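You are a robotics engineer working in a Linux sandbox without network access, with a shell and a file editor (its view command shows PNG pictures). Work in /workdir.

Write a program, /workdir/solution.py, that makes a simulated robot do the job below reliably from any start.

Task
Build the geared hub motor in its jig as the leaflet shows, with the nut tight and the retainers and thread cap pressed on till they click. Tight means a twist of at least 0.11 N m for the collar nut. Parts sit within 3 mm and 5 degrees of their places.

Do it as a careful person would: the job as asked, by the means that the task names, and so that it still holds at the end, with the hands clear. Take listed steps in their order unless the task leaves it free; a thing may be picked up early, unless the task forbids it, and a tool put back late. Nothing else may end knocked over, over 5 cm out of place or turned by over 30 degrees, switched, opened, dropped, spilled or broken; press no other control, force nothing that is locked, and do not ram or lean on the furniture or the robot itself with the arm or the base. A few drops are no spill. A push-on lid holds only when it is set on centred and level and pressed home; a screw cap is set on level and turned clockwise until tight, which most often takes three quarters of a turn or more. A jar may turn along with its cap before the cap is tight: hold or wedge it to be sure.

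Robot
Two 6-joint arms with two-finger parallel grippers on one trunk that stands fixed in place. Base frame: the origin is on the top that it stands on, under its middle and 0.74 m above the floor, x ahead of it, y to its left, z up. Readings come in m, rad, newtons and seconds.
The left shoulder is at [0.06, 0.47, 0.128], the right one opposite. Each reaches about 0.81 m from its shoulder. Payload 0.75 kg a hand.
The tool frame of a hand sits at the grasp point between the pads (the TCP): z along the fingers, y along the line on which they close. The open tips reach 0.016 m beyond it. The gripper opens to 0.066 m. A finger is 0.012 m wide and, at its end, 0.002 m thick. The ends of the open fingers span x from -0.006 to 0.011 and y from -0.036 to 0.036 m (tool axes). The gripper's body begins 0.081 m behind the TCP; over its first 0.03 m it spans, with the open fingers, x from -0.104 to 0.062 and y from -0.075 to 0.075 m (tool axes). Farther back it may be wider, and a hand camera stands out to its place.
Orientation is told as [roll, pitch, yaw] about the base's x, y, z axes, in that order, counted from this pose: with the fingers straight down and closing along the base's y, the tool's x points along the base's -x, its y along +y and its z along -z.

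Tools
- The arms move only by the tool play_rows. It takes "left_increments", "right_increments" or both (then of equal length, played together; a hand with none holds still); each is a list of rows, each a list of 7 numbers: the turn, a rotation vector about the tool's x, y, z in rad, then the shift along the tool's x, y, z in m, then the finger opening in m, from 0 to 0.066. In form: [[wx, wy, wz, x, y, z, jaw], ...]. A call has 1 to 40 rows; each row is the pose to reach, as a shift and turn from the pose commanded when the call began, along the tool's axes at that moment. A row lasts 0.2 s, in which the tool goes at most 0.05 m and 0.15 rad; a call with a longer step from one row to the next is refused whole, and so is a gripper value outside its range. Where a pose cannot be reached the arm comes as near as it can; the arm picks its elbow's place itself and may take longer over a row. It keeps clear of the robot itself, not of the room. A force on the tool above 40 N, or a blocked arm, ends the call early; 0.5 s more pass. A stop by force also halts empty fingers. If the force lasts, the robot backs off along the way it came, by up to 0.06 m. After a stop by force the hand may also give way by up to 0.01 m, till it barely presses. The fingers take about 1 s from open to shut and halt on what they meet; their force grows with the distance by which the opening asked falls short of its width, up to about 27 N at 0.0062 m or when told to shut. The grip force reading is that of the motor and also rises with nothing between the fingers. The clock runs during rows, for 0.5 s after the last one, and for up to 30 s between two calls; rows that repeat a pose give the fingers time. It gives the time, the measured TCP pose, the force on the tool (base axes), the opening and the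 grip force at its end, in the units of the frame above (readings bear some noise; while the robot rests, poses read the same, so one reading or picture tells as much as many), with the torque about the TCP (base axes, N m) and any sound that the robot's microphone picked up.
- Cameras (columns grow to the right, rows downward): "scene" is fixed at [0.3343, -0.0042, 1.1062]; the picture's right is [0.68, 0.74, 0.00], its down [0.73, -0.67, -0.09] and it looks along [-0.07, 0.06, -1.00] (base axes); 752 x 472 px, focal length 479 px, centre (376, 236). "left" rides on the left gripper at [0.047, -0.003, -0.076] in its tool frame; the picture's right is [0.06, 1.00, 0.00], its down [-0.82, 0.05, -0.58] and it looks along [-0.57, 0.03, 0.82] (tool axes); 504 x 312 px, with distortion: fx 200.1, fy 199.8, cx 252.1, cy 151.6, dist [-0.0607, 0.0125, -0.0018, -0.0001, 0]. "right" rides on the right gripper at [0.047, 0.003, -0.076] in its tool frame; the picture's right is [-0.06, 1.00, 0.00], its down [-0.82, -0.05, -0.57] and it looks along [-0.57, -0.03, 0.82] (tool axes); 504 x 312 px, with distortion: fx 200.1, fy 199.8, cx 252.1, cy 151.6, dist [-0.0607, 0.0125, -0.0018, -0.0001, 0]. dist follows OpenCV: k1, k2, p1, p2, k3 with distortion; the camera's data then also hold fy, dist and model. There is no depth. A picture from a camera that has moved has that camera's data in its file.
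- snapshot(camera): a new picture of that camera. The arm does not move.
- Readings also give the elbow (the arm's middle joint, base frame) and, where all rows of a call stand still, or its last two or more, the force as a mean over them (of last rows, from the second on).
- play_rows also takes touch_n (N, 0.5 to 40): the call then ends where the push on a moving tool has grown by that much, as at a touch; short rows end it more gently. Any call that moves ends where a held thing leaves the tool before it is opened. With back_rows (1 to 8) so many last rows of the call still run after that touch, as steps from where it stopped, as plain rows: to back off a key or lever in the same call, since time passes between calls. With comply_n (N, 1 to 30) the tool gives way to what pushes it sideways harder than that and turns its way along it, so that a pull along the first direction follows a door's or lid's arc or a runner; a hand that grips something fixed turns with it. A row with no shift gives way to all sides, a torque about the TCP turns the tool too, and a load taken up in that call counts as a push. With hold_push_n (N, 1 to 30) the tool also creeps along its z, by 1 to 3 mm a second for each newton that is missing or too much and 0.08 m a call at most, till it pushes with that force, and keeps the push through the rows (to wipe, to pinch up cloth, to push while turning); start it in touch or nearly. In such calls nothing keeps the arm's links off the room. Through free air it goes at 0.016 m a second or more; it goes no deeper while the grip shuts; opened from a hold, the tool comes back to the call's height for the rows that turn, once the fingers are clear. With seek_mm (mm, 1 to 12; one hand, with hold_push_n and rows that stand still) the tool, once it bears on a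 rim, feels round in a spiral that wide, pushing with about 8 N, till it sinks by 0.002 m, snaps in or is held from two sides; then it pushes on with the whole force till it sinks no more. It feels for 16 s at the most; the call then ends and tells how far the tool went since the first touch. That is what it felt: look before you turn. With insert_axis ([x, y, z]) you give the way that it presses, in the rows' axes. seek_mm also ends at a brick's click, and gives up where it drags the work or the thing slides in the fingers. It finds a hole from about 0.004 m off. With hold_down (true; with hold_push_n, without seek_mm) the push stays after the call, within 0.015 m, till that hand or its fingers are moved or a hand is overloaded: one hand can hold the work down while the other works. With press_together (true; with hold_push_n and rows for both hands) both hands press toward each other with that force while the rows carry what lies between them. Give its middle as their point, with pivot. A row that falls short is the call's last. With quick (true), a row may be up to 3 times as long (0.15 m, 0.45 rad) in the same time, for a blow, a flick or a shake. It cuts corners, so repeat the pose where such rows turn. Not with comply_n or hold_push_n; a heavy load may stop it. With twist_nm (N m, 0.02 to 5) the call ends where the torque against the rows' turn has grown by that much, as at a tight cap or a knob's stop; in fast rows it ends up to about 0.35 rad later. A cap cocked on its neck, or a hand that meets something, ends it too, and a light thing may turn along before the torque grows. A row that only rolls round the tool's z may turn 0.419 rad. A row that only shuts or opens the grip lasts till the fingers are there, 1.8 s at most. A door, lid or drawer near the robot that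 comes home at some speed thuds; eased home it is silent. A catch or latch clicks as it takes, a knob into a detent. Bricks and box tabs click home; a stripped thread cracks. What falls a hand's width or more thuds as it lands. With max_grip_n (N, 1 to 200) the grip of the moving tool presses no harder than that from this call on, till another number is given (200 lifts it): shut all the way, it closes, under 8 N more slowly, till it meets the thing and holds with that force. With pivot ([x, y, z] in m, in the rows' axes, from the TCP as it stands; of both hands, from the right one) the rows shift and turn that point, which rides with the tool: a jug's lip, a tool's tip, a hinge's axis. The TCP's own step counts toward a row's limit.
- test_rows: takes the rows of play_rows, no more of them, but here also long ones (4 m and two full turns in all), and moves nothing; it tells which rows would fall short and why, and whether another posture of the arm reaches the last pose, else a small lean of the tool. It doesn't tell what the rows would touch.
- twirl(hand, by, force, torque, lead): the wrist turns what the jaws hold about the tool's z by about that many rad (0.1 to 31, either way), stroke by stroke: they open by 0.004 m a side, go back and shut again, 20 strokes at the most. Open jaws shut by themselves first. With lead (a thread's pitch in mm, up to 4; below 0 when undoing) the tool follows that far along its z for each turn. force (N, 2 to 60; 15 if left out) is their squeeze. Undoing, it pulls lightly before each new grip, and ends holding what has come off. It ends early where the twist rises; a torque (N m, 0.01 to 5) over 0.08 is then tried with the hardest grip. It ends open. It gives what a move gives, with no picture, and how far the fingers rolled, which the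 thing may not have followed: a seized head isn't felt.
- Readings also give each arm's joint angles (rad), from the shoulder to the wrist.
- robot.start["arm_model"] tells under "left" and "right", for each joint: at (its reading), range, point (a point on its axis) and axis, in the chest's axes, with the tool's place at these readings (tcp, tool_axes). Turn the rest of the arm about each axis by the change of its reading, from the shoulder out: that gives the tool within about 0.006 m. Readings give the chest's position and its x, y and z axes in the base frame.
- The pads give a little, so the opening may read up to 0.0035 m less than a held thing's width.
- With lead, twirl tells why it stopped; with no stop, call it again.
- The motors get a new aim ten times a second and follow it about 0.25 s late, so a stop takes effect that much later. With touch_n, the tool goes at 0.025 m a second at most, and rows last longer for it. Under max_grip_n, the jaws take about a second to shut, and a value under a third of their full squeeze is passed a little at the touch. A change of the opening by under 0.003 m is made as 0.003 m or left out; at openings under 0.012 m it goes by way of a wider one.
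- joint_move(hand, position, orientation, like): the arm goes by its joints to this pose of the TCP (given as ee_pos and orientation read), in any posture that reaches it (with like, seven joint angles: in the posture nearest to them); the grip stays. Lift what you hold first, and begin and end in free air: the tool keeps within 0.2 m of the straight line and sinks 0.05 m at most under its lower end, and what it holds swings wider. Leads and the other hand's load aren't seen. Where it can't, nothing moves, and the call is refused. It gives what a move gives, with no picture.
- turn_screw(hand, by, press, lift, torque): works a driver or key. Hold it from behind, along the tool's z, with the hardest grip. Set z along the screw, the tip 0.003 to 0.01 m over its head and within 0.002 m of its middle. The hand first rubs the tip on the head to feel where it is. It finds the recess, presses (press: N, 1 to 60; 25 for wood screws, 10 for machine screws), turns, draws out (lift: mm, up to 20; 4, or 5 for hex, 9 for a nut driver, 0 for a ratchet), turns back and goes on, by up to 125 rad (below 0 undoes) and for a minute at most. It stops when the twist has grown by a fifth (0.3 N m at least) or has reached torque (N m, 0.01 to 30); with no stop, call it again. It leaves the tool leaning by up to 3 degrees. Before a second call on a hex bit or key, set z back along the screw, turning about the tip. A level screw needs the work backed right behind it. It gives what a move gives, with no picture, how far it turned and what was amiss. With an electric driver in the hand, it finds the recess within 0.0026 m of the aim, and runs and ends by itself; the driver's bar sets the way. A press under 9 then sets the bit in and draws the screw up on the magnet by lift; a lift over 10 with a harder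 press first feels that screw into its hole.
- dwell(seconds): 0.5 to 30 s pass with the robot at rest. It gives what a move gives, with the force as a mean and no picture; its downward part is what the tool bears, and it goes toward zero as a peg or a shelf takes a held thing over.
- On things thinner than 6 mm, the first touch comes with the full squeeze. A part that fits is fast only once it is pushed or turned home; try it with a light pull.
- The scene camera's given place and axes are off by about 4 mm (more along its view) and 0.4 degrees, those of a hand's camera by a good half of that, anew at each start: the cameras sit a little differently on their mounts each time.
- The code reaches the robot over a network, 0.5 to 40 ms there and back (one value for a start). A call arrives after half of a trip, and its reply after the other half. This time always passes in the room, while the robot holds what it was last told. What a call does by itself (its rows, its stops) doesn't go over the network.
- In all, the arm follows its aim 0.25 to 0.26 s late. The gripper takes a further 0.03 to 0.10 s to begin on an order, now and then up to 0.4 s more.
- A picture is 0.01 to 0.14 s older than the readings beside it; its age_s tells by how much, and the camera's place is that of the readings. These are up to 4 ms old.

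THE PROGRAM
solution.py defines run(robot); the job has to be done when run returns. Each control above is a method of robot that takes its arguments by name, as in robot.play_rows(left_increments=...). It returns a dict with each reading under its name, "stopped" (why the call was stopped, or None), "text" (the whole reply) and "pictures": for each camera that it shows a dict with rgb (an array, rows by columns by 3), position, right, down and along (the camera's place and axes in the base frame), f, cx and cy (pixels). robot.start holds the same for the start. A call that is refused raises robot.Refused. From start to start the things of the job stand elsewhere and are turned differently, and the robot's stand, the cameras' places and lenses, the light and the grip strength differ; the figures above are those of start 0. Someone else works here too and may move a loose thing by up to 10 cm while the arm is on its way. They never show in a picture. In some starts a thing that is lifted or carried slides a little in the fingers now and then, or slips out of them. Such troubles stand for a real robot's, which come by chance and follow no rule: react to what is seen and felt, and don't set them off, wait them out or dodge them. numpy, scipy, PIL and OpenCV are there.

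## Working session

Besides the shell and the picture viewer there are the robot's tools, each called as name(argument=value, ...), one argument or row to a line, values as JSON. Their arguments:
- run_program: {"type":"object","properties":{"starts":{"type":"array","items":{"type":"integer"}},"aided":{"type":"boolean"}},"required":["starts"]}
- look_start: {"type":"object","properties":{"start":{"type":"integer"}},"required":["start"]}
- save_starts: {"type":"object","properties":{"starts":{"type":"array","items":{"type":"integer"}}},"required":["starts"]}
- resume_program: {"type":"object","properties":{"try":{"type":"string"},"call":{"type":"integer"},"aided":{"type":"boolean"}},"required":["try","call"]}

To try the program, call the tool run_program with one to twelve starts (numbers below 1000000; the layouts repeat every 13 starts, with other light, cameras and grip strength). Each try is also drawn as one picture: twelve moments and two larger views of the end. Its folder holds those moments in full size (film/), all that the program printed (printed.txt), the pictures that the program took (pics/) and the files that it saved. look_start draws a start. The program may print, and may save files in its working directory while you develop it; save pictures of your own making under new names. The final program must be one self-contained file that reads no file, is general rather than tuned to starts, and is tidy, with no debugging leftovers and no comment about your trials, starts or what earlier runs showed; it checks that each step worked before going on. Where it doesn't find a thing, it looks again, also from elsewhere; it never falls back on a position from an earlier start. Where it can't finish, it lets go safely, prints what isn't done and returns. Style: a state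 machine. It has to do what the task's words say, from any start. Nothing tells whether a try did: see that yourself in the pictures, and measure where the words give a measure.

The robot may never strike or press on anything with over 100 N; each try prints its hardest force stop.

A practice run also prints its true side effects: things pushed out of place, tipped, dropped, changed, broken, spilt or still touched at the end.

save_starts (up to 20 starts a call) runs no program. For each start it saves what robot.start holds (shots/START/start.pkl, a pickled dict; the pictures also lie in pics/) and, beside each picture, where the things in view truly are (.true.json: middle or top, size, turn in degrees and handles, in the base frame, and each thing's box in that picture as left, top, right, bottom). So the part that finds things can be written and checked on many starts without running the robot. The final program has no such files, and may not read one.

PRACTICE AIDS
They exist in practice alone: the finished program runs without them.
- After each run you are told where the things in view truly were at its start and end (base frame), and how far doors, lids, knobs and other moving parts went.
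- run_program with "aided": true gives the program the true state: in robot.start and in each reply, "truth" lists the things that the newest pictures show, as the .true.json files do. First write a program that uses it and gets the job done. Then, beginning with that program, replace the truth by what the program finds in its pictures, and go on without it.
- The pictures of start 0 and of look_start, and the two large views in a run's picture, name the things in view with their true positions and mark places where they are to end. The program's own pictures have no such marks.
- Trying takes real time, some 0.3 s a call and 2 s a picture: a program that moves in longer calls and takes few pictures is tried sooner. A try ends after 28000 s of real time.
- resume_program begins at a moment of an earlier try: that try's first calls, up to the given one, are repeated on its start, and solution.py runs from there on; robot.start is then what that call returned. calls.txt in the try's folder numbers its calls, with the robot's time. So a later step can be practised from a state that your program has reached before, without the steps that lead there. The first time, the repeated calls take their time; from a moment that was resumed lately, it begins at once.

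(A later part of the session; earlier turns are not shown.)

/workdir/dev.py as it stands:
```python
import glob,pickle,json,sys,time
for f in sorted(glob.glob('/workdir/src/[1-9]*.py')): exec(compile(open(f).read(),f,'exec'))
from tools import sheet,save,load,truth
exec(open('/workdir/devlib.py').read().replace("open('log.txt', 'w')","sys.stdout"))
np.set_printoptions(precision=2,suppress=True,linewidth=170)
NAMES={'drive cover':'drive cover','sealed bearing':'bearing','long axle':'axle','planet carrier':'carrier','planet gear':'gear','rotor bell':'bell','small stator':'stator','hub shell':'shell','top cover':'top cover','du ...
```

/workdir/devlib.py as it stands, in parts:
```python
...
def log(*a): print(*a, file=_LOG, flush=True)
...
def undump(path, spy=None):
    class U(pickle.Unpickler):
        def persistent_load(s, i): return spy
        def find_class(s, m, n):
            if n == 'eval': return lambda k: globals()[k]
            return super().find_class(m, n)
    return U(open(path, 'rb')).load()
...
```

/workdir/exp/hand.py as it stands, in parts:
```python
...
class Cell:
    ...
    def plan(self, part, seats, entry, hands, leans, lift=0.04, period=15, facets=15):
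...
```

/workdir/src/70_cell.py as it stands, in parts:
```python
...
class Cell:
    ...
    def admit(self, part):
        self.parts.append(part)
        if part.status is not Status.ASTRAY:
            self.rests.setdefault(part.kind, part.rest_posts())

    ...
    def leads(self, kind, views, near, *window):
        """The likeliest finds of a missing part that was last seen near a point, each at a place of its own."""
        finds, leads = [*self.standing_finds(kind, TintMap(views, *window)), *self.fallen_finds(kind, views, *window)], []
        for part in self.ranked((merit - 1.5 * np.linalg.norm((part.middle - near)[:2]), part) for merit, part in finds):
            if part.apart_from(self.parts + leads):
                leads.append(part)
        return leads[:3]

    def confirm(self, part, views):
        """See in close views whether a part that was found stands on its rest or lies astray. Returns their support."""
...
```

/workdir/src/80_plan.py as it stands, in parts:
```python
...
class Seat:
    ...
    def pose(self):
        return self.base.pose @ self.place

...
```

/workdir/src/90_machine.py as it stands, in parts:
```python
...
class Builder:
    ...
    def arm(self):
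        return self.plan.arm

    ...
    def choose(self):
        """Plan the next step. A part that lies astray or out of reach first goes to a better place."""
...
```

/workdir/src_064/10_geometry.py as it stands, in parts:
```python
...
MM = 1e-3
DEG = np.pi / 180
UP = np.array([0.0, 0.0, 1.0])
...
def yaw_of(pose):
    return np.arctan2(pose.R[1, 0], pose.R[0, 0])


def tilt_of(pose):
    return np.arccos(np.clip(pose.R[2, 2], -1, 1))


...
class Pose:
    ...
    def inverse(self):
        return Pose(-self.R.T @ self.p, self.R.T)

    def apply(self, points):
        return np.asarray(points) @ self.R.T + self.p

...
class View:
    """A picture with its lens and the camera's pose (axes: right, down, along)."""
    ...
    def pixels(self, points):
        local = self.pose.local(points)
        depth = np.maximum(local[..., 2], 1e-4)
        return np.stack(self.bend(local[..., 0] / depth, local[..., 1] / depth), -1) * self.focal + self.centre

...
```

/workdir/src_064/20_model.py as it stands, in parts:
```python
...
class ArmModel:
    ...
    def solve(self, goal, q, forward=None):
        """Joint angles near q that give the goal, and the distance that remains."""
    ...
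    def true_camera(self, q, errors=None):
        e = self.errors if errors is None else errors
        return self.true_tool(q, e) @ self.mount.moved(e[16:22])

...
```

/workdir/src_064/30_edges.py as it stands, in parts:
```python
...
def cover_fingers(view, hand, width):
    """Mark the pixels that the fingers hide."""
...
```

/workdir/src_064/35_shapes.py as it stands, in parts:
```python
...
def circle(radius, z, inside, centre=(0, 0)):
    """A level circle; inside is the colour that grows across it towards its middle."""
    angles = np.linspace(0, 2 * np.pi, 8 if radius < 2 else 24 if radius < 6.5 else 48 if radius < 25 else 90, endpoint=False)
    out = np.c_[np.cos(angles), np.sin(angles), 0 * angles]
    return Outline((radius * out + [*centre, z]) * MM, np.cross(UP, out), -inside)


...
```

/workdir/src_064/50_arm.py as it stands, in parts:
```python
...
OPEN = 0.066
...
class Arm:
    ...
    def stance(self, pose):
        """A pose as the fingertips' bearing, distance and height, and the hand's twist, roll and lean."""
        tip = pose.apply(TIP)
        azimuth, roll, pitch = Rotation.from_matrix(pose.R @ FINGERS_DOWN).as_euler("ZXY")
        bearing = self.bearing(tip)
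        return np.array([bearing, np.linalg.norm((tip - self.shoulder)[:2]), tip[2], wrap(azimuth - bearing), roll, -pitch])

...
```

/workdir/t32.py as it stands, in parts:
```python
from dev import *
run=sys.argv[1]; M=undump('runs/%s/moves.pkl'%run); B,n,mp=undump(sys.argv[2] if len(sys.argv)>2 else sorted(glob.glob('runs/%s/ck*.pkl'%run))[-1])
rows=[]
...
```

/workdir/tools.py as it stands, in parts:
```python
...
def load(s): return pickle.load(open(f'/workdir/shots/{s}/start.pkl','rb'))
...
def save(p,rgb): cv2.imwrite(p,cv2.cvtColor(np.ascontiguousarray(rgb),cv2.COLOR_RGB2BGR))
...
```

View /workdir/runs/066_start5/film.png

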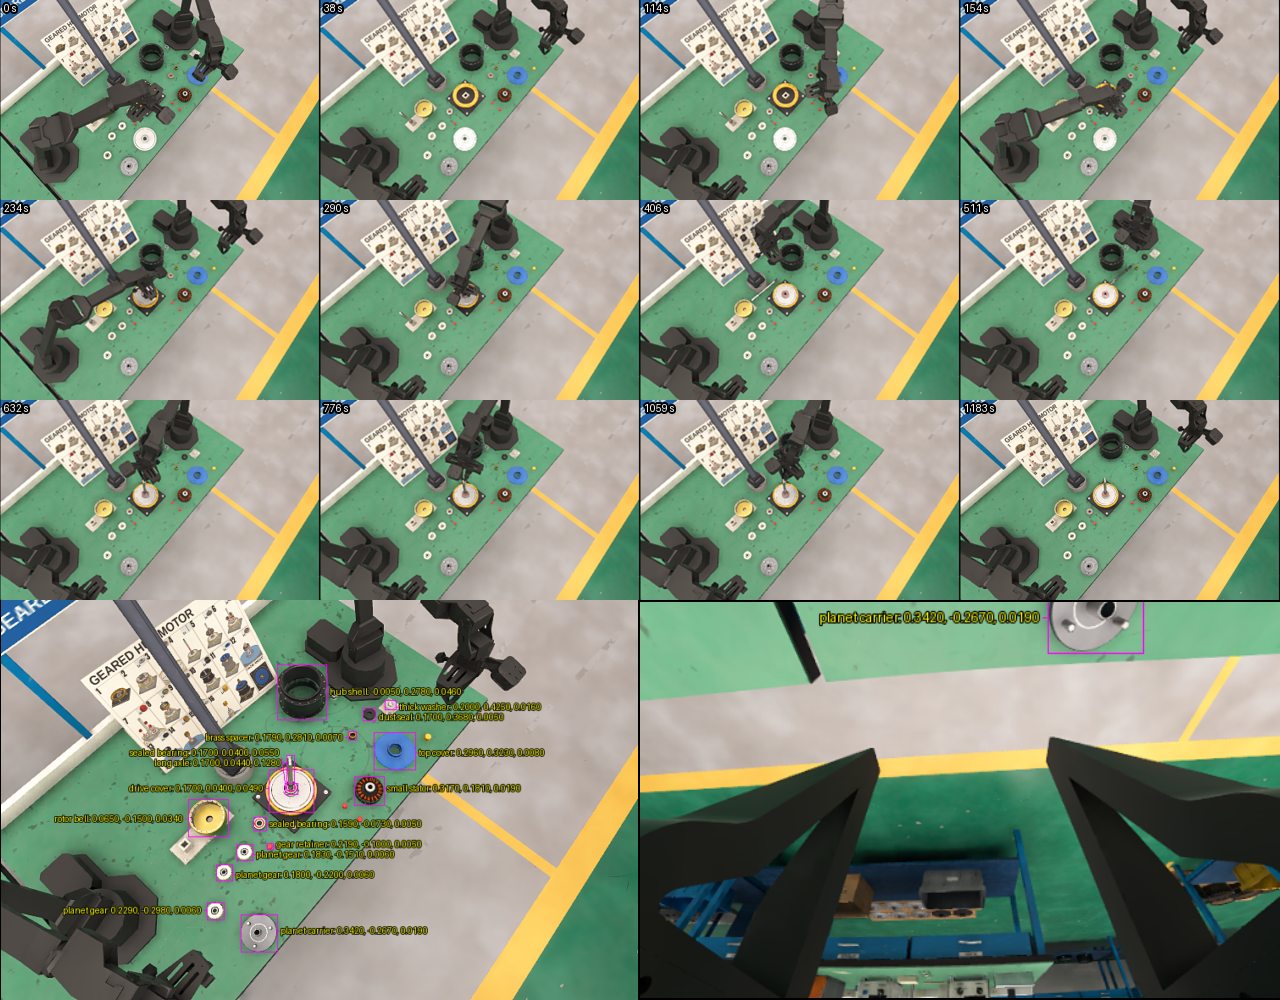

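```bash
cd /workdir && cat > t86.py <<'E'
from dev import *
import sys
F,S=undump('runs/066_start5/fits.pkl')
last=None
for f in F:
    if f['kind']=='axle' and f['truth'] and f['views']!=last:
        last=f['views']; t=f['truth']
        print(f['state'],f['views'],np.round(t['centre']*1e3,1),{k:v for k,v in t.items() if k in('turn','tilt','yaw','turn_deg')},'my yaw %.0f'%(yaw_of(f['pose'])/DEG))
print(t)
E
python t86.py | cut -c1-200 | head -70; grep -E "^(INSERT|SET_ASIDE|CARRY)" -A0 runs/066_start5/log.txt | tail -60 | tr '\n' ';' | sed 's/ axle call//g; s/ t [0-9]* real [0-9]*//g'
```

```text
REACH [151] [  68.7 -235.   101. ] {'yaw': 90.0, 'tilt': 0} my yaw 91
GRASP [157] [  68.7 -235.   101. ] {'yaw': 90.0, 'tilt': 0} my yaw 91
CARRY [159] [  68.7 -234.   140. ] {'yaw': 90.0, 'tilt': 0} my yaw 91
GRASP [189] [57.5  1.1  8. ] {'yaw': -5.0, 'tilt': 91} my yaw -91
CARRY [192] [ 60.5  41.1 140. ] {'yaw': 6.0, 'tilt': 28} my yaw 86
ALIGN [196] [169.5  74.1 172. ] {'yaw': -171.0, 'tilt': 27} my yaw -90
CHECK [213, 215] [154.4 187.1  28. ] {'yaw': -175.0, 'tilt': 75} my yaw -90
CHECK [217, 219, 221, 223] [154.4 187.1  28. ] {'yaw': -175.0, 'tilt': 75} my yaw -90
GRASP [272] [154.4 187.1  28. ] {'yaw': -176.0, 'tilt': 75} my yaw -92
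CARRY [275] [155.5 126.1 128. ] {'yaw': -169.0, 'tilt': 13} my yaw -90
ALIGN [278] [173.5  40.1 164. ] {'yaw': -168.0, 'tilt': 0} my yaw -90
ALIGN [295] [173.5  39.1 136. ] {'yaw': -168.0, 'tilt': 0} my yaw -90
ALIGN [303] [173.5  39.1 136. ] {'yaw': -168.0, 'tilt': 0} my yaw -90
ALIGN [310] [174.5  39.1 136. ] {'yaw': -150.0, 'tilt': 0} my yaw -72
ALIGN [321] [172.5  40.1 137. ] {'yaw': 174.0, 'tilt': 0} my yaw -108
ALIGN [329] [173.5  40.1 136. ] {'yaw': -132.0, 'tilt': 0} my yaw -54
CARRY [342] [175.5  40.1 165. ] {'yaw': -168.0, 'tilt': 0} my yaw -90
ALIGN [344] [174.5  40.1 165. ] {'yaw': -167.0, 'tilt': 0} my yaw -90
ALIGN [361] [173.5  40.1 137. ] {'yaw': -168.0, 'tilt': 0} my yaw -90
ALIGN [369] [173.5  40.1 136. ] {'yaw': -122.0, 'tilt': 0} my yaw -45
ALIGN [380] [174.5  41.1 136. ] {'yaw': -141.0, 'tilt': 1} my yaw -63
ALIGN [391] [172.5  39.1 137. ] {'yaw': 166.0, 'tilt': 1} my yaw -117
ALIGN [403] [174.5  40.1 135. ] {'yaw': -158.0, 'tilt': 1} my yaw -81
CARRY [417] [175.5  41.1 165. ] {'yaw': -167.0, 'tilt': 1} my yaw -90
ALIGN [419] [175.5  41.1 166. ] {'yaw': -167.0, 'tilt': 0} my yaw -90
ALIGN [438] [173.5  40.1 137. ] {'yaw': -168.0, 'tilt': 0} my yaw -90
ALIGN [447] [173.5  40.1 138. ] {'yaw': -168.0, 'tilt': 0} my yaw -90
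ALIGN [459] [174.5  40.1 139. ] {'yaw': -150.0, 'tilt': 0} my yaw -72
ALIGN [469] [172.5  41.1 137. ] {'yaw': 174.0, 'tilt': 0} my yaw -108
ALIGN [480] [173.5  41.1 135. ] {'yaw': -132.0, 'tilt': 0} my yaw -54
CARRY [490] [174.5  39.1 167. ] {'yaw': -168.0, 'tilt': 1} my yaw -90
ALIGN [492] [174.5  40.1 167. ] {'yaw': -168.0, 'tilt': 0} my yaw -90
ALIGN [507] [173.5  41.1 133. ] {'yaw': -168.0, 'tilt': 1} my yaw -90
ALIGN [519] [173.5  41.1 135. ] {'yaw': -123.0, 'tilt': 0} my yaw -45
ALIGN [530] [174.5  41.1 138. ] {'yaw': -141.0, 'tilt': 1} my yaw -63
CARRY [537] [176.5  42.1 166. ] {'yaw': -168.0, 'tilt': 1} my yaw -90
ALIGN [539] [175.5  41.1 166. ] {'yaw': -168.0, 'tilt': 0} my yaw -90
ALIGN [553] [172.5  38.1 162. ] {'yaw': 165.0, 'tilt': 0} my yaw -117
ALIGN [564] [177.5  39.1 161. ] {'yaw': -159.0, 'tilt': 1} my yaw -81
CARRY [584] [174.5  40.1 165. ] {'yaw': -168.0, 'tilt': 1} my yaw -90
ALIGN [586] [173.5  40.1 166. ] {'yaw': -168.0, 'tilt': 1} my yaw -90
ALIGN [604] [173.5  41.1 136. ] {'yaw': -168.0, 'tilt': 0} my yaw -90
ALIGN [613] [173.5  40.1 137. ] {'yaw': -168.0, 'tilt': 0} my yaw -90
ALIGN [622] [173.5  41.1 138. ] {'yaw': -150.0, 'tilt': 0} my yaw -72
ALIGN [632] [173.5  41.1 136. ] {'yaw': 174.0, 'tilt': 0} my yaw -108
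ALIGN [641] [172.5  41.1 136. ] {'yaw': -133.0, 'tilt': 1} my yaw -54
CARRY [653] [172.5  40.1 164. ] {'yaw': -169.0, 'tilt': 0} my yaw -90
ALIGN [655] [175.5  39.1 166. ] {'yaw': -169.0, 'tilt': 1} my yaw -90
ALIGN [672] [173.5  40.1 133. ] {'yaw': -169.0, 'tilt': 0} my yaw -90
ALIGN [680] [173.5  39.1 137. ] {'yaw': -124.0, 'tilt': 0} my yaw -45
ALIGN [690] [174.5  42.1 136. ] {'yaw': -142.0, 'tilt': 1} my yaw -63
ALIGN [701] [172.5  39.1 134. ] {'yaw': 165.0, 'tilt': 1} my yaw -117
ALIGN [714] [174.5  39.1 138. ] {'yaw': -159.0, 'tilt': 1} my yaw -81
CARRY [726] [172.5  40.1 165. ] {'yaw': -169.0, 'tilt': 1} my yaw -90
ALIGN [728] [171.5  38.1 167. ] {'yaw': -168.0, 'tilt': 1} my yaw -90
ALIGN [746] [173.5  40.1 135. ] {'yaw': -168.0, 'tilt': 0} my yaw -90
ALIGN [754] [173.5  40.1 137. ] {'yaw': -169.0, 'tilt': 0} my yaw -90
ALIGN [767] [174.5  41.1 138. ] {'yaw': -150.0, 'tilt': 1} my yaw -72
ALIGN [779] [173.5  40.1 137. ] {'yaw': 174.0, 'tilt': 0} my yaw -108
ALIGN [790] [173.5  41.1 140. ] {'yaw': -132.0, 'tilt': 0} my yaw -54
CARRY [803] [174.5  39.1 164. ] {'yaw': -168.0, 'tilt': 0} my yaw -90
ALIGN [805] [173.5  40.1 164. ] {'yaw': -169.0, 'tilt': 0} my yaw -90
ALIGN [820] [173.5  41.1 137. ] {'yaw': -168.0, 'tilt': 0} my yaw -90
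{'name': 'long axle', 'centre': array([0.17, 0.04, 0.14]), 'size': [0.017, 0.017, 0.186], 'yaw': -168.0, 'tilt': 0, 'foot_top_z': [0.044, 0.23]}
INSERT 2 524;--;SET_ASIDE 2 535;CARRY 2 536;--;INSERT 2 544;--;INSERT 2 558;--;INSERT 2 569;--;SET_ASIDE 2 582;CARRY 2 583;--;INSERT 2 591;--;INSERT 2 606;--;INSERT 2 614;--;INSERT 2 625;--;INSERT 2 634;--;INSERT 2 646;--;SET_ASIDE 2 651;CARRY 2 652;--;INSERT 2 660;--;INSERT 2 674;--;INSERT 2 685;--;INSERT 2 695;--;INSERT 2 706;--;INSERT 2 719;--;SET_ASIDE 2 724;CARRY 2 725;--;INSERT 2 732;--;INSERT 2 747;--;INSERT 2 759;--;INSERT 2 772;--;INSERT 2 784;--;INSERT 2 795;--;SET_ASIDE 2 801;CARRY 2 802;--;INSERT 2 806;
```

```bash
cd /workdir && sed -n '/^INSERT 2 axle call 31[0-9]/,/^ALIGN 2 axle call 32[0-9]/p;/^ALIGN 2 axle call 402/,/^CARRY/p' runs/066_start5/log.txt | grep -v -E "look|fit" | cut -c1-150 | head -60; grep -n -A14 '"axle"' src/35_shapes.py | head -50; grep -n -B1 -A8 '"jig"' src/35_shapes.py | head -40
```

```text
INSERT 2 axle call 315 t 634 real 983
      316 part [-0.2  0.4 37.5] tilt 0.3 F [-0.7  1.7 -1.4] T -0.03 w 11.2 
      317 part [-0.8  0.2 35.7] tilt 0.0 F [ 2.4 -5.5  0. ] T 0.02 w 11.2 
      318 part [-1.2 -1.6 35.7] tilt 0.3 F [ 0.6 -0.6  1.4] T 0.01 w 11.2 
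      319 part [-1.1 -2.8 35.7] tilt 0.5 F [0.3 0.4 4.9] T -0.01 w 11.2 
      320 part [-1.8 -0.6 44.7] tilt 0.1 F [-0.3  3.5 -3.3] T -0.03 w 11.2 
ALIGN 2 axle call 320 t 639 real 994
ALIGN 2 axle call 402 t 727 real 1141
      404 part [ 0.2  1.  38.1] tilt 0.3 F [ 2.1 -4.3  0. ] T 0.00 w 11.2 
      405 part [ 0.   1.6 37.7] tilt 0.2 F [ 0.7 -3.3 -1.6] T 0.03 w 11.2 
      406 part [ 0.   1.6 37.7] tilt 0.2 F [ 1.1 -3.1 -1.7] T 0.01 w 11.2 
      407 part [ 0.   1.6 37.7] tilt 0.2 F [ 1.3 -2.7 -0.9] T -0.02 w 11.2 
      408 part [-0.4  1.6 38. ] tilt 0.0 F [ 1.7 -2.8 -1.9] T -0.01 w 11.2 
INSERT 2 axle call 408 t 732 real 1152
      409 part [-0.4  1.6 37.9] tilt 0.1 F [ 1.  -1.7 -2.3] T 0.02 w 11.2 
      410 part [-1.2  1.9 37.2] tilt 0.1 F [ 1.7 -4.5  0.1] T -0.01 w 11.2 
      411 part [-1.   0.7 36.4] tilt 0.2 F [ 1.4 -3.2 -0.5] T -0.01 w 11.2 
      412 part [-1.8  0.9 34.6] tilt 0.2 F [-0.6  1.2  0.2] T 0.06 w 11.2 
      413 part [-2.   0.9 34.6] tilt 0.2 F [ 0.3 -0.5  3.3] T 0.04 w 11.2 
      414 part [-1.8 -0.5 34.6] tilt 0.3 F [ 0.5 -2.9  5.4] T -0.01 w 11.2 
      415 part [-2.1  1.6 43.2] tilt 0.0 F [ 0.6 -1.2 -4.1] T 0.02 w 11.2 
SET_ASIDE 2 axle call 415 t 740 real 1166
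CARRY 2 axle call 416 t 741 real 1168
77:    "axle": Shape([(0, 6, 0, 186), (0, 8.5, 48, 51)],
78-                  [circle(8.4, 50.7, -LIGHT), circle(8.4, 48.3, -LIGHT), circle(4.4, 186, ANY)],
79-                  [(5.9, 30, 45, ANY), (5.9, 55, 105, ANY), (5.9, 107, 157, ANY), (5.9, 160, 183, ANY)]),
80-    "carrier": Shape([(6.1, 42, 0, 10), (6.1, 8, 10, 38)],
81-                     [circle(42, 9.1, ANY), circle(18.9, 10, -LIGHT), circle(20.6, 10, LIGHT), circle(6.1, 37.8, -LIGHT)]
82-                     + [circle(3.7, PIN_TOP - 1, LIGHT, pin) for pin in PINS],
83-                     [(3.8, 13, 26, ANY, *pin) for pin in PINS]),
84-    "gear": Shape([(4, 17, 0, 12)],
85-                  [circle(7.1, 12, LIGHT), circle(9.4, 12, -LIGHT), circle(5.1, 12, -LIGHT), circle(17.4, 12, PALE)], reversible=True),
86-    "retainer": Shape([(0, 7, 0.7, 8.3), (0, 6, 0, 9)],
87-                      [circle(5.8, 9.3, ANY), circle(6.7, 0.7, RED)], [(7, 1, 8, RED)], [circle(6.9, 8.4, RED)], [circle(4.5, 0, -LIGHT)]),
88-    "bell": Shape([(8.8, 14, 0, 22), (8.8, 45, 22, 25), (36, 42, 26, 49), (42, 45, 26, 50)],
89-                  [circle(41.2, 50.1, -YELLOW), circle(38.8, 49.3, -LIGHT), circle(8, 25.2, -YELLOW)], rims=[circle(44.4, 50.7, YELLOW)]),
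90-    "stator": Shape([(6.1, 37, 5, 20), (6.1, 13, 0, 36.5)],
91-                    [circle(12.8, 36.4, LIGHT), circle(6.2, 37.6, -LIGHT), circle(37.2, 4.9, -LIGHT)], rims=[circle(37.1, 20.5, -LIGHT)]),
69-SHAPES = {
70:    "jig": Shape([(48, 65.4, 32, 40), (57.4, 65.4, 40, 44), (0, 13.5, 8, 38)],
71-                 [circle(48, 39.9, -YELLOW), circle(48, 32, -YELLOW), circle(65.4, 43.6, YELLOW), circle(65.4, 32.2, YELLOW),
72-                  polygon(4, 27.8, 38.3, LIGHT), polygon(4, 14.7, 38.3, -LIGHT), polygon(4, 151, 7, -LIGHT)]),
73-    "drive cover": Shape([(9, 57, 0, 5), (9, 50.8, 5, 9.8), (16.1, 20.5, 9.8, 18)],
74-                         [circle(56.8, 4.8, PALE), circle(9.1, 9.8, -PALE), circle(20.6, 17.8, ANY)]),
75-    "bearing": Shape([(6.2, 16, 0, 10)],
76-                     [circle(9.3, 9.8, -RED), circle(12.9, 9.8, RED), circle(15.3, 9.8, PALE)], reversible=True),
77-    "axle": Shape([(0, 6, 0, 186), (0, 8.5, 48, 51)],
78-                  [circle(8.4, 50.7, -LIGHT), circle(8.4, 48.3, -LIGHT), circle(4.4, 186, ANY)],
```

```bash
cd /workdir && for r in 066_start4 066_start2 063_start76 063_start71; do echo == $r; python lg.py $r 2 | sed -n '/^INSERT/,/^RELEASE/p' | grep -v -E "look|fit" | cut -c1-120 | head -40; done; sed -n '/def feed/,/def ease/p' src/50_arm.py
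```

```text
== 066_start4
INSERT 2 axle call 183
184 part [0.4 -0.6 62. ] tilt 0.1 F [1.6 6.1 1.1] T -0.03 w 11.0
185 part [-0.5 0.3 59.2] tilt 0.2 F [0.8 1.8 0.7] T 0.01 w 11.0
186 part [0.2 0.6 57.7] tilt 0.3 F [0.2 0.1 -0.4] T 0.03 w 11.0
187 part [-0. 0.1 55.1] tilt 0.0 F [1.3 4.4 1. ] T 0.01 w 11.0
188 part [-0.1 0.4 54.5] tilt 0.0 F [2.2 4.8 0.4] T 0.00 w 11.0
189 part [-0.1 0.4 54. ] tilt 0.0 F [2.9 5.9 1.2] T 0.00 w 11.0
190 part [-0.1 0.3 53.2] tilt 0.0 F [2.1 5.5 1. ] T -0.01 w 11.0
191 part [0.1 0.3 52.7] tilt 0.0 F [2.7 6.7 1. ] T 0.00 w 11.0
192 part [-0.2 -0.7 45.9] tilt 0.1 F [1.1 6.1 0.3] T -0.01 w 11.0
193 part [-0. -0.4 39.2] tilt 0.1 F [2.6 6.7 0. ] T -0.01 w 11.0
194 part [0.5 1.3 34.5] tilt 0.2 F [3. 6.3 2.3] T -0.01 w 11.0
195 part [1.3 3.6 34.4] tilt 1.1 F [1.4 3.9 7. ] T 0.00 w 11.0
196 part [0.3 -1. 34. ] tilt 0.1 F [-0.7 -5.1 -3.5] T -0.01 w 11.0
== 066_start2
INSERT 2 axle call 177
178 part [-0.1 1.6 60.2] tilt 0.4 F [2.4 6.6 1.8] T 0.03 w 11.2
179 part [0.6 0.6 57.9] tilt 0.1 F [-0.4 -1. -1.1] T -0.02 w 11.2
180 part [0.1 -0.1 55.7] tilt 0.0 F [2.2 7.5 1. ] T 0.05 w 11.2
181 part [0.3 0.3 53.6] tilt 0.0 F [2.1 7.9 1.3] T 0.01 w 11.2
182 part [0.4 0.6 51.2] tilt 0.1 F [2.5 7. 1.4] T 0.04 w 11.2
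183 part [0.1 0.7 42.4] tilt 0.1 F [1.6 7.6 0.7] T 0.02 w 11.2
184 part [0.1 0.8 34.4] tilt 0.1 F [1.5 7.7 0.2] T 0.03 w 11.2
185 part [0.4 1.5 30.1] tilt 0.6 F [2.1 6.1 0.5] T 0.00 w 11.2
186 part [0.3 -0.2 21.9] tilt 0.2 F [0.1 0.4 -0.4] T 0.02 w 11.2
187 part [0.1 0.1 13. ] tilt 0.1 F [2.3 6.8 0.4] T -0.05 w 11.2
188 part [-0. 0.1 11.7] tilt 0.0 F [1.6 6.7 1.2] T 0.02 w 11.2
== 063_start76
INSERT 2 axle call 205
206 part [-1.6 0.4 60.3] tilt 0.3 F [1.1 7.5 -0.1] T -0.02 w 11.2
207 part [-0.6 0.6 58. ] tilt 0.2 F [1.8 8. 1.3] T 0.01 w 11.2
208 part [-0.2 -0.3 55.1] tilt 0.1 F [-0.9 -0.6 -1.9] T -0.02 w 11.2
209 part [-0.8 1. 52.7] tilt 0.1 F [2. 7.6 0.7] T 0.00 w 11.2
210 part [-0.4 0.5 44.8] tilt 0.2 F [2.6 8.7 -0.3] T -0.01 w 11.2
211 part [-0.8 0.5 34.5] tilt 0.1 F [2.1 6.4 -0.4] T 0.00 w 11.2
212 part [-0.5 0.9 26.1] tilt 0.1 F [1.6 6.5 0.4] T -0.03 w 11.2
213 part [-0.1 1.3 18.5] tilt 0.3 F [2.6 7.6 -0.7] T 0.01 w 11.2
214 part [-0.1 1.7 12.7] tilt 0.5 F [-0.1 -1.7 5.6] T 0.01 w 11.2
RELEASE 2 axle call 214
== 063_start71
    def feed(self, track, point, floor, stride, most, least=0.0):
        """Take a point of the hand down a track, which gives the hand's pose for each of its heights.

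        The push grows only where the hand stalls: up to most on the way, and up to least on the floor. A sound ends it.
        """
        force, fix, stalls, heard = 0.0, np.zeros(6), 0, len(self.sounds)
        for _ in range(60):
            pose = self.pose
            z, push = pose.apply(point)[2], max(self.force[2] + self.slack.weight, force - 6, 0)
            down = z < floor + 0.8 * MM
            if len(self.sounds) > heard or (down and push >= least) or (stalls > 1 and push >= most):
                break
            miss = np.r_[track(z).apply(point) - pose.apply(point), track(z).minus(pose)[3:]]
            fix = 0.7 * fix + 0.3 * np.linalg.solve(self.model.jacobian(self.q, self.read.apply(point)), miss)
            step = min(GENTLE_STRIDE if stalls else stride, max(z - floor, 0) + 1 * MM)
            force += 3.5 * (down or stalls > 1)
            self.bear(track(z - step), point, force, fix)
            progress = z - self.pose.apply(point)[2]
            stalls = stalls + 1 if progress < max(step / 4, 0.5 * MM) else 0
            force = max(0, force - 700 * max(progress - step, 0))

    def spin(self, by):
        """Turn the hand clockwise, as seen from above, by its last joint alone."""
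        step = -np.sign(self.model.jacobian(self.q)[5, 5]) * np.eye(6)[5]
        self.play(self.aim + np.outer(np.linspace(0, by, int(abs(by) / 0.13) + 2)[1:], step))

    def stance(self, pose):
        """A pose as the fingertips' bearing, distance and height, and the hand's twist, roll and lean."""
        tip = pose.apply(TIP)
        azimuth, roll, pitch = Rotation.from_matrix(pose.R @ FINGERS_DOWN).as_euler("ZXY")
        bearing = self.bearing(tip)
        return np.array([bearing, np.linalg.norm((tip - self.shoulder)[:2]), tip[2], wrap(azimuth - bearing), roll, -pitch])

    def pose_at(self, stance):
        bearing, distance, z, twist, roll, lean = stance
        return hand_at(at_height(self.shoulder + distance * heading(bearing), z), attitude(bearing + twist, lean, roll))

    def gate(self, pose, cloud, posts):
        """The nearby pose by which a tight spot is best entered or left."""
        best, first = pose, gaps(cloud, pose, posts).min()
        if first < 1.5 * SAFE_GAP:
            ways = [UP] + [unit(heading(azimuth_of(pose) + a) + rise * UP) for a in np.arange(12) * 30 * DEG for rise in (0, 1)]
            rated = []
            for way in ways:
                rooms = np.array([gaps(cloud, pose.moved(way * far), posts).min() for far in np.linspace(0.008, 0.048, 6)])
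                if rooms.min() > min(first - 1 * MM, SAFE_GAP) and rooms[-1] > first:
                    rated.append((np.minimum(rooms, 2 * SAFE_GAP) @ [1, 1, 1, 1, 1, 5], pose.moved(way * 0.048)))
            rated.sort(key=lambda entry: -entry[0])
            best = next((gate for _, gate in rated if self.posture(gate, posts, 0.5, self.slack.weight) is not None), pose)
        return best

    def travel(self, goal, posts, pace=1.0):
        """Go to a pose by a way that keeps clear of the posts and keeps a held part upright."""
        cloud = np.vstack([solid_hand(round(max(self.width, self.jaw), 3)), self.load])

        def easy(pose):
            return self.posture(pose, posts, 0.1, self.slack.weight) is not None

        def allowed(stance):
            pose = self.pose_at(stance)
            return (pose.p[0] < farthest and (easy(pose) or way_length(start, stance) < grace)
                    and gaps(cloud, pose, posts).min() > least and self.foot_gap(pose) > closest)

        if strides(self.pose, goal, 0.008, 0.03) < 1:
            return self.line(goal)
        leaving, entrance = self.gate(self.pose, cloud, posts), self.gate(goal, cloud, posts)
        least = min(SAFE_GAP, *(gaps(cloud, pose, posts).min() - 1 * MM for pose in (leaving, entrance)))
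        closest = min(FOOT_GAP, *(self.foot_gap(pose) - 1 * MM for pose in (leaving, entrance)))
        farthest = max(BENCH_FRONT, leaving.p[0], entrance.p[0]) + 0.01 if len(self.load) else np.inf
        start, end, grace = self.stance(leaving), self.stance(entrance), 0 if easy(leaving) else 0.03
        way = find_way(start, end, allowed, start[5:] if len(self.load) else (-10 * DEG, 30 * DEG))
        if way is None:
            raise Setback(f"no free way for the {self.hand} arm")
        path = [self.q]
        for a, b in zip([self.stance(self.pose), *way], way):
            count = int(way_length(a, b) / ROW_SHIFT / pace) + 4 if way_length(a, b) > 1 * MM else 1
            for share in (1 - np.cos(np.linspace(0, np.pi, count)[1:])) / 2:
                path.append(self.joints_for(self.pose_at(a + share * (b - a)), path[-1]))
        self.follow(path[1:] + path[-1:])
        if entrance is not goal:
            self.line(goal, 0.01)

    def grip(self, jaw, force=200):
        """Shut the fingers with a force, or bring them to an opening."""
        self.jaw = jaw
        self.play([self.aim] * 2, max_grip_n=force)

    def unload(self, jaw):
        """Open the fingers; the aim loses what it allowed for the weight."""
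        relief = JOINT_GIVE * self.model.load_torques(self.q, self.slack.weight)
        self.jaw, self.load, self.slack.weight = jaw, NO_LOAD, 0.0
        self.play([self.aim, self.aim + relief], max_grip_n=200)

    def snapshot(self):
        view = View(self.robot.snapshot(camera=self.hand)["pictures"][self.hand])
        view.hand, view.width = self.hand, self.width
        view.q = self.model.solve(view.read @ self.model.mount.inverse(), self.q)[0]
        view.pose = self.model.true_camera(view.q)
        cover_fingers(view, view.pose @ self.model.fingers, self.width)
        bench = view.rgb[bench_mask(view.rgb) > 0]
        if len(bench) > 10000 or self.bench_colour is None:
            self.bench_colour = np.median(bench, 0)
        view.bench_colour = self.bench_colour
        return viewTraceback (most recent call last):
  File "/workdir/lg.py", line 4, in <module>
    for l in open('runs/%s/log.txt'%run):
             ~~~~^^^^^^^^^^^^^^^^^^^^^^^
FileNotFoundError: [Errno 2] No such file or directory: 'runs/063_start71/log.txt'
```

```bash
cd /workdir && sed -n '/def play/,/def feed/p' src/50_arm.py; for s in 1 3 6 11; do ls runs/066_start$s/*.pkl | tr '\n' ' '; done; cat devlib.py | head -60
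```

```text
    def play(self, aims, **options):
        """Send joint aims as rows."""
        path = [self.aim]
        for aim in aims:
            count = int(strides(self.model.forward(path[-1]), self.model.forward(aim), 0.046, 0.14)) + 1
            path += list(np.linspace(path[-1], aim, count + 1)[1:])
        for first in range(1, len(path), 40):
            self.note(self.robot.play_rows(**self.rows(path[first:first + 40]), **options))
            self.aim = path[first:first + 40][-1]
            if self.reply["stopped"]:
                self.aim = self.q
                self.slack.restart(0.5e-3)
                raise Setback(f"the {self.hand} arm was stopped: {self.reply['stopped']}")
            if "out of reach" in self.reply["text"]:
                self.slack.restart(8e-3)
                self.aim = self.q + self.slack.lead(self.q)
                raise Setback(f"the {self.hand} arm fell short")

    def follow(self, path, learn=True):
        """Run through joint angles, aiming beyond each joint's friction in the way that it goes."""
        last, side, aims = self.q, 0.5 * np.sign(self.side) * HEAVY_JOINTS, []
        for q in path:
            moving = np.abs(q - last) > 5e-4
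            side, last = np.where(moving, np.sign(q - last), side), np.where(moving, q, last)
            aims.append(q + self.slack.lead(q, side))
        self.side = side
        self.play(aims)
        if learn:
            self.slack.learn(self.q, self.aim - self.q, np.trunc(side))

    def line(self, goal, stride=0.015, learn=True):
        """Go to a pose on a straight line, by a stride a row."""
        start, path = self.pose, [self.q]
        step = goal.minus(start)
        count = int(strides(start, goal, stride, ROW_TURN)) + 1
        for n in range(1, count + 1):
            path.append(self.joints_for(start.moved(step * n / count), path[-1]))
        self.follow(path[1:], learn)

    def bend(self):
        """Draw a stretched arm in. While the wrist is at the end of its range, the elbow can only go upwards."""
        if not self.spans(self.pose):
            bent = self.model.rough_joints(self.pose.moved(-0.03 * heading(self.bearing(self.pose.p))))[0]
            path = np.linspace(self.aim, bent, 8)
            path[:, 4] = self.model.limits[4, 1]
            self.slack.restart(5e-3)
            self.play([*path, bent])

    def rise(self, by):
        self.line(raised(self.pose, by), 0.01, learn=False)

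    def settle(self, goal, point=TIP, across=0.6 * MM, height=2 * MM, tries=3):
        """Bring a point of the hand to its place in the goal; the wrist takes up small misses."""
        for _ in range(tries):
            pose = self.pose
            miss = np.r_[goal.apply(point) - pose.apply(point), goal.minus(pose)[3:]]
            coarse = abs(miss[2]) > height or np.linalg.norm(miss[3:5]) > 0.9 * DEG
            if not coarse and np.linalg.norm(miss[:2]) < across:
                break
            weight = 1 / np.array([0.1 * MM, 0.1 * MM, 0.5 * MM, 0.4 * DEG, 0.4 * DEG, 1 * DEG])
            free = np.array([1, coarse, coarse, 1, 1, 1])
            J = weight[:, None] * self.model.jacobian(self.q, self.read.apply(point)) * free
            self.follow([self.q + np.linalg.solve(J.T @ J + 1e3 * np.eye(6), J.T @ (weight * miss))])

    def bear(self, goal, point=TIP, force=0.0, fix=0.0):
        """Aim at a pose, with a downward force on a point of the hand beyond what the joints' friction takes."""
        q = self.joints_for(goal)
        pushes = force * self.model.jacobian(q, self.model.forward(q).apply(point))[2]
        self.side = np.clip((q - self.q) / 1e-3, -1, 1)
        aim = q + self.slack.lead(q, self.side, pushes) + fix
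        self.play([*np.linspace(self.aim, aim, 3 + int(strides(self.pose, goal, 4 * MM, 1)))[1:], aim])

    def ease(self):
        """Stay where the hand is, without pushing."""
        self.bear(self.pose)

    def feed(self, track, point, floor, stride, most, least=0.0):
runs/066_start1/ck00.pkl runs/066_start1/ck01.pkl runs/066_start1/ck02.pkl runs/066_start1/ck02s1.pkl runs/066_start1/ck02s2.pkl runs/066_start1/fits.pkl runs/066_start1/moves.pkl runs/066_start3/ck00.pkl runs/066_start3/ck01.pkl runs/066_start3/ck02.pkl runs/066_start3/ck02s1.pkl runs/066_start3/ck02s2.pkl runs/066_start3/fits.pkl runs/066_start3/moves.pkl runs/066_start6/ck00.pkl runs/066_start6/ck01.pkl runs/066_start6/ck02.pkl runs/066_start6/ck02s1.pkl runs/066_start6/ck02s2.pkl runs/066_start6/fits.pkl runs/066_start6/moves.pkl runs/066_start11/ck00.pkl runs/066_start11/ck01.pkl runs/066_start11/ck02.pkl runs/066_start11/ck02s1.pkl runs/066_start11/ck02s2.pkl runs/066_start11/fits.pkl runs/066_start11/moves.pkl 

# ---- development only
import pickle, time, sys, os
np.set_printoptions(precision=2, suppress=True, linewidth=200)
_LOG = open('log.txt', 'w')
def log(*a): print(*a, file=_LOG, flush=True)
class Spy:
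    def __init__(s, robot): s.r = robot; s.start = robot.start; s.n = 0; s.Refused = robot.Refused; s.rec = []
    def __getattr__(s, name):
        def f(**k):
            o = getattr(s.r, name)(**k); s.n += 1
            s.rec.append((name, k, {a: b for a, b in o.items() if a != 'pictures'}))
            return o
        return f
class _P(pickle.Pickler):
    def persistent_id(s, o): return 'robot' if isinstance(o, Spy) else None
    def reducer_override(s, o):
        if isinstance(o, View): o.blurred = None
        if isinstance(o, type) and globals().get(o.__name__) is o and o.__module__ == Pose.__module__: return (eval, (o.__name__,))
        return NotImplemented
def dump(path, obj):
    with open(path, 'wb') as f: _P(f).dump(obj)
def undump(path, spy=None):
    class U(pickle.Unpickler):
        def persistent_load(s, i): return spy
        def find_class(s, m, n):
            if n == 'eval': return lambda k: globals()[k]
            return super().find_class(m, n)
    return U(open(path, 'rb')).load()
def overlay(v, shape, pose, size=330, pad=1.2, extra=(), centre=None, r=None):
    c = pose.apply([0, 0, shape.height / 2]) if centre is None else centre; u = v.pixels(c)
    r = (r or np.hypot(shape.radius, shape.height / 2)) * 200 / v.pose.local(c)[2] * pad
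    g = np.stack(np.meshgrid(np.linspace(r, -r, size), np.linspace(r, -r, size)), -1) + u
    im = sample(v.rgb, g, cv2.INTER_CUBIC)[..., ::-1].copy()
    for (sh, P), col in zip([(shape, pose)] + list(extra), [(255, 0, 255), (255, 255, 0), (0, 128, 255)]):
        o = sh.outline(v, P)
        if len(o.points):
            for p in v.pixels(P.apply(o.points)): cv2.circle(im, tuple(np.int32(np.clip((r - (p - u)) / 2 / r * (size - 1), -999, 999) * 16)), 16, col, -1, cv2.LINE_AA, 4)
    return im
```

```bash
cd /workdir && cat tp.py t69.py; ls runs/066_start1/pics | tail -8; cat runs/066_start1/pics/$(ls runs/066_start1/pics | grep json | tail -1) | head -c 900; sed -n 150,175p runs/066_start1/calls.txt; sed -n '/^class View/,/def pixels/p' src/*.py
```

```text
# python tp.py RUN call call ... : sheet of the raw pictures of those calls
import sys,glob,cv2,json,numpy as np
from tools import sheet
run=sys.argv[1]; calls=[int(l.split()[0]) for l in open('runs/%s/calls.txt'%run) if 'snapshot' in l]
pics=sorted(glob.glob('runs/%s/pics/*.png'%run),key=lambda p:int(p.split('/')[-1].split('_')[0])); pics=pics[len(pics)-len(calls):]
ims=[]
for c in map(int,sys.argv[2:]):
    c=min(calls,key=lambda k:abs(k-c)); p=pics[calls.index(c)]; im=cv2.imread(p)[::-1,::-1].copy(); cv2.putText(im,str(c),(3,14),0,.5,(0,255,0),1); ims.append(im); j=json.load(open(p[:-3]+'json')); print(c,p,np.round(j['position'],3),np.round(j['along'],2))
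sheet(ims,'v/tp.png',min(3,len(ims)),1)
import sys; A=sys.argv[1:]; sys.argv=['x','']
from dev import *
def unpack(v):
    v=copy.copy(v); v.rgb=cv2.imdecode(v.rgb,-1); v.covered=cv2.imdecode(v.covered,-1); return v
def drops(run='055'):
    for f in sorted(glob.glob('runs/%s_start*/drops.pkl'%run)):
        for i,d in enumerate(undump(f)):
            d['name']=f.split('start')[1].split('/')[0]+'.%d'%i; yield d
def crop(v,p,r,size=150):
    c=v.pixels(p[None])[0]; h=r*200/np.linalg.norm(v.pose.p-p); k=size/2/h
    return cv2.warpAffine(v.rgb,np.array([[k,0,size/2-k*c[0]],[0,k,size/2-k*c[1]]]),(size,size),flags=cv2.INTER_CUBIC),(lambda px:(px-c)*k+size/2)
if __name__=='__main__':
    T=[]
    for d in drops():
        if len(d['views'])>3 and d['kind']!='axle':
            for v in d['views'][3:5]:
                im=crop(unpack(v),d['truth']['centre'],SHAPES[d['kind']].radius*1.3+.012)[0]; cv2.putText(im,'%s %s %d'%(d['name'],d['kind'][:4],d['truth']['tilt']),(2,12),0,.4,(255,0,255)); T.append(im)
    while len(T)%10: T.append(T[0]*0)
    save('v/a.png',np.vstack([np.hstack(T[i:i+10]) for i in range(0,len(T),10)]))
284_right.json
284_right.png
286_right.json
286_right.png
288_right.json
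288_right.png
290_right.json
290_right.png
{"position": [-0.0621, -0.1653, 0.1978], "right": [-0.7521, 0.6589, -0.0121], "down": [0.3178, 0.3787, 0.8692], "along": [0.5773, 0.6499, -0.4943], "f": 200.1, "cx": 252.1, "cy": 151.6, "fy": 199.8, "dist": [-0.0607, 0.0125, -0.0018, -0.0001, 0], "model": "radial", "age_s": 0.128}150 341.6 s snapshot
151 343.8 s play_rows
152 343.8 s snapshot
153 347.7 s play_rows
154 349.5 s play_rows
155 350.6 s play_rows
156 353.8 s play_rows
157 353.8 s snapshot
158 356.6 s play_rows
159 356.6 s snapshot
160 359.5 s play_rows
161 359.5 s snapshot
162 363.0 s play_rows
163 363.0 s snapshot
164 365.9 s play_rows
165 365.9 s snapshot
166 369.0 s play_rows
167 369.0 s snapshot
168 370.7 s play_rows
169 370.7 s snapshot
170 373.7 s play_rows
171 373.7 s snapshot
172 376.7 s play_rows
173 376.7 s snapshot
174 384.1 s play_rows
175 385.4 s play_rows
class View:
    """A picture with its lens and the camera's pose (axes: right, down, along)."""

    def __init__(self, picture):
        self.rgb = np.ascontiguousarray(picture["rgb"])
        self.focal = np.array([picture["f"], picture.get("fy", picture["f"])])
        self.centre = np.array([picture["cx"], picture["cy"]])
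        self.dist = np.array(picture.get("dist", np.zeros(5)), float)
        self.read = Pose(picture["position"], np.transpose([picture[k] for k in ("right", "down", "along")])).squared()
        self.pose = self.read
        self.covered = np.zeros(self.rgb.shape[:2], np.uint8)

    @functools.lru_cache(6)
    def smooth(self):
        return cv2.GaussianBlur(self.rgb.astype(np.float32), (0, 0), 0.6)

    def gradient(self):
        return np.dstack([cv2.Sobel(self.smooth(), -1, *order, scale=1 / 8) for order in ((1, 0), (0, 1))])

    def shrunk(self, factor):
        view = copy.copy(self)
        view.rgb, view.covered = (cv2.resize(image, None, None, factor, factor, cv2.INTER_AREA) for image in (self.rgb, self.covered))
        view.focal, view.centre = self.focal * factor, (self.centre + 0.5) * factor - 0.5
        return view

    def bend(self, x, y):
        k1, k2, p1, p2, k3 = self.dist.tolist()
        r2 = np.minimum(x * x + y * y, 3.0)
        gain = 1 + r2 * (k1 + r2 * (k2 + r2 * k3))
        return (x * gain + 2 * p1 * x * y + p2 * (r2 + 2 * x * x),
                y * gain + p1 * (r2 + 2 * y * y) + 2 * p2 * x * y)

    def pixels(self, points):
```

```bash
cd /workdir && cat > vp.py <<'E'
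from t69 import *
import json
def views_of(run,B):
    calls=[int(l.split()[0]) for l in open('runs/%s/calls.txt'%run) if 'snapshot' in l]
    pics=sorted(glob.glob('runs/%s/pics/*.png'%run),key=lambda p:int(p.split('/')[-1].split('_')[0])); pics=pics[len(pics)-len(calls):]
    mv=undump('runs/%s/moves.pkl'%run)
    def get(c):
        p=pics[calls.index(c)]; j=json.load(open(p[:-3]+'json')); j['rgb']=cv2.imread(p)[...,::-1]; v=View(j); v.hand=p.split('_')[-1][:-4]; a=B.cell.arms[v.hand]
        q=[m['q'] for m in mv if m['hand']==v.hand and m['n']<=c][-1]; v.width=OPEN
        v.q=a.model.solve(v.read@a.model.mount.inverse(),q)[0]; v.pose=a.model.true_camera(v.q); cover_fingers(v,v.pose@a.model.fingers,OPEN); v.bench_colour=a.bench_colour; v.n=c
        return v
    return calls,get
def states(run):
    L=[l.split() for l in open('runs/%s/log.txt'%run) if l[:1].isupper() and ' call ' in l]
    c=[int(l[l.index('call')+1]) for l in L]
    return [(l[0],a,b) for l,a,b in zip(L,c,c[1:]+[99999])]
E
cat > t87.py <<'E'
from vp import *
T=[]
for s in A or (0,1,3,5,6,11):
    run='066_start%s'%s; B,n,M=undump('runs/%s/ck02s1.pkl'%run); C=B.cell; calls,get=views_of(run,B)
    st=[x for x in states(run) if x[0] in('SEARCH','INSPECT')][:2]
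    V=[get(c) for c in calls if st[0][1]<c<=st[0][2]]; W=[get(c) for c in calls if st[1][1]<c<=st[1][2]]
    p=B.lost.pose.p*[1,1,.4]; L=C.leads('axle',V,p,p[:2]-.18,p[:2]+.18)
    print(s,[(l.status.name[0],np.round(l.middle*1e3),round(tilt_of(l.pose)/DEG)) for l in L])
    part=L[0]; C.admit(part); sup=C.confirm(part,W); print('  s%.2f'%sup,np.round(part.pose.p*1e3),np.round(part.top*1e3))
    r=B.choose(); print('  ',r.name,B.plan and (B.arm.hand,round(B.plan.merit,1),np.round(B.arm.stance(B.plan.grasp)[3:]/DEG)))
    for v in W[:3]:
        im=v.rgb.copy()
        for z in (0,49,160,186): cv2.circle(im,tuple(np.int32(v.pixels(part.pose.apply(UP*z*MM)[None])[0])),3,(255,0,255),1)
        T.append(im[::-1,::-1])
save('v/a.png',np.vstack([np.hstack(T[i:i+3]) for i in range(0,len(T),3)]))
E
python t87.py
```

```text
0 [('L', array([  60., -243.,  101.]), 2)]
  s0.23 [  62. -242.    8.] [  52. -250.  194.]
   REACH ('right', np.float64(4.1), array([-1.,  0., 20.]))
1 [('A', array([ 55., -17.,   6.]), 93), ('A', array([ 55., -32.,   7.]), 77)]
  s0.25 [50. 61.  3.] [  59. -125.   13.]
   SEARCH None
3 [('A', array([140., -65.,  68.]), 87), ('A', array([ 119., -119.,   60.]), 86)]
  s0.42 [ 103. -150.   65.] [177.  20.  72.]
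   REACH ('left', np.float64(4.4), array([-37.,   0.,  -0.]))
5 [('A', array([58.,  1.,  9.]), 93)]
  s0.44 [ 54. -92.  12.] [63. 94.  4.]
   REACH ('left', np.float64(2.0), array([-3.,  0., 10.]))
6 [('A', array([ 109., -125.,   12.]), 93), ('A', array([ 134., -167.,   13.]), 100)]
  s0.52 [ 159. -202.   15.] [ 59. -45.   4.]
   SEARCH None
11 [('A', array([ 52., -28.,   8.]), 92)]
  s0.58 [  35. -120.   14.] [71. 62.  2.]
   SEARCH None
```

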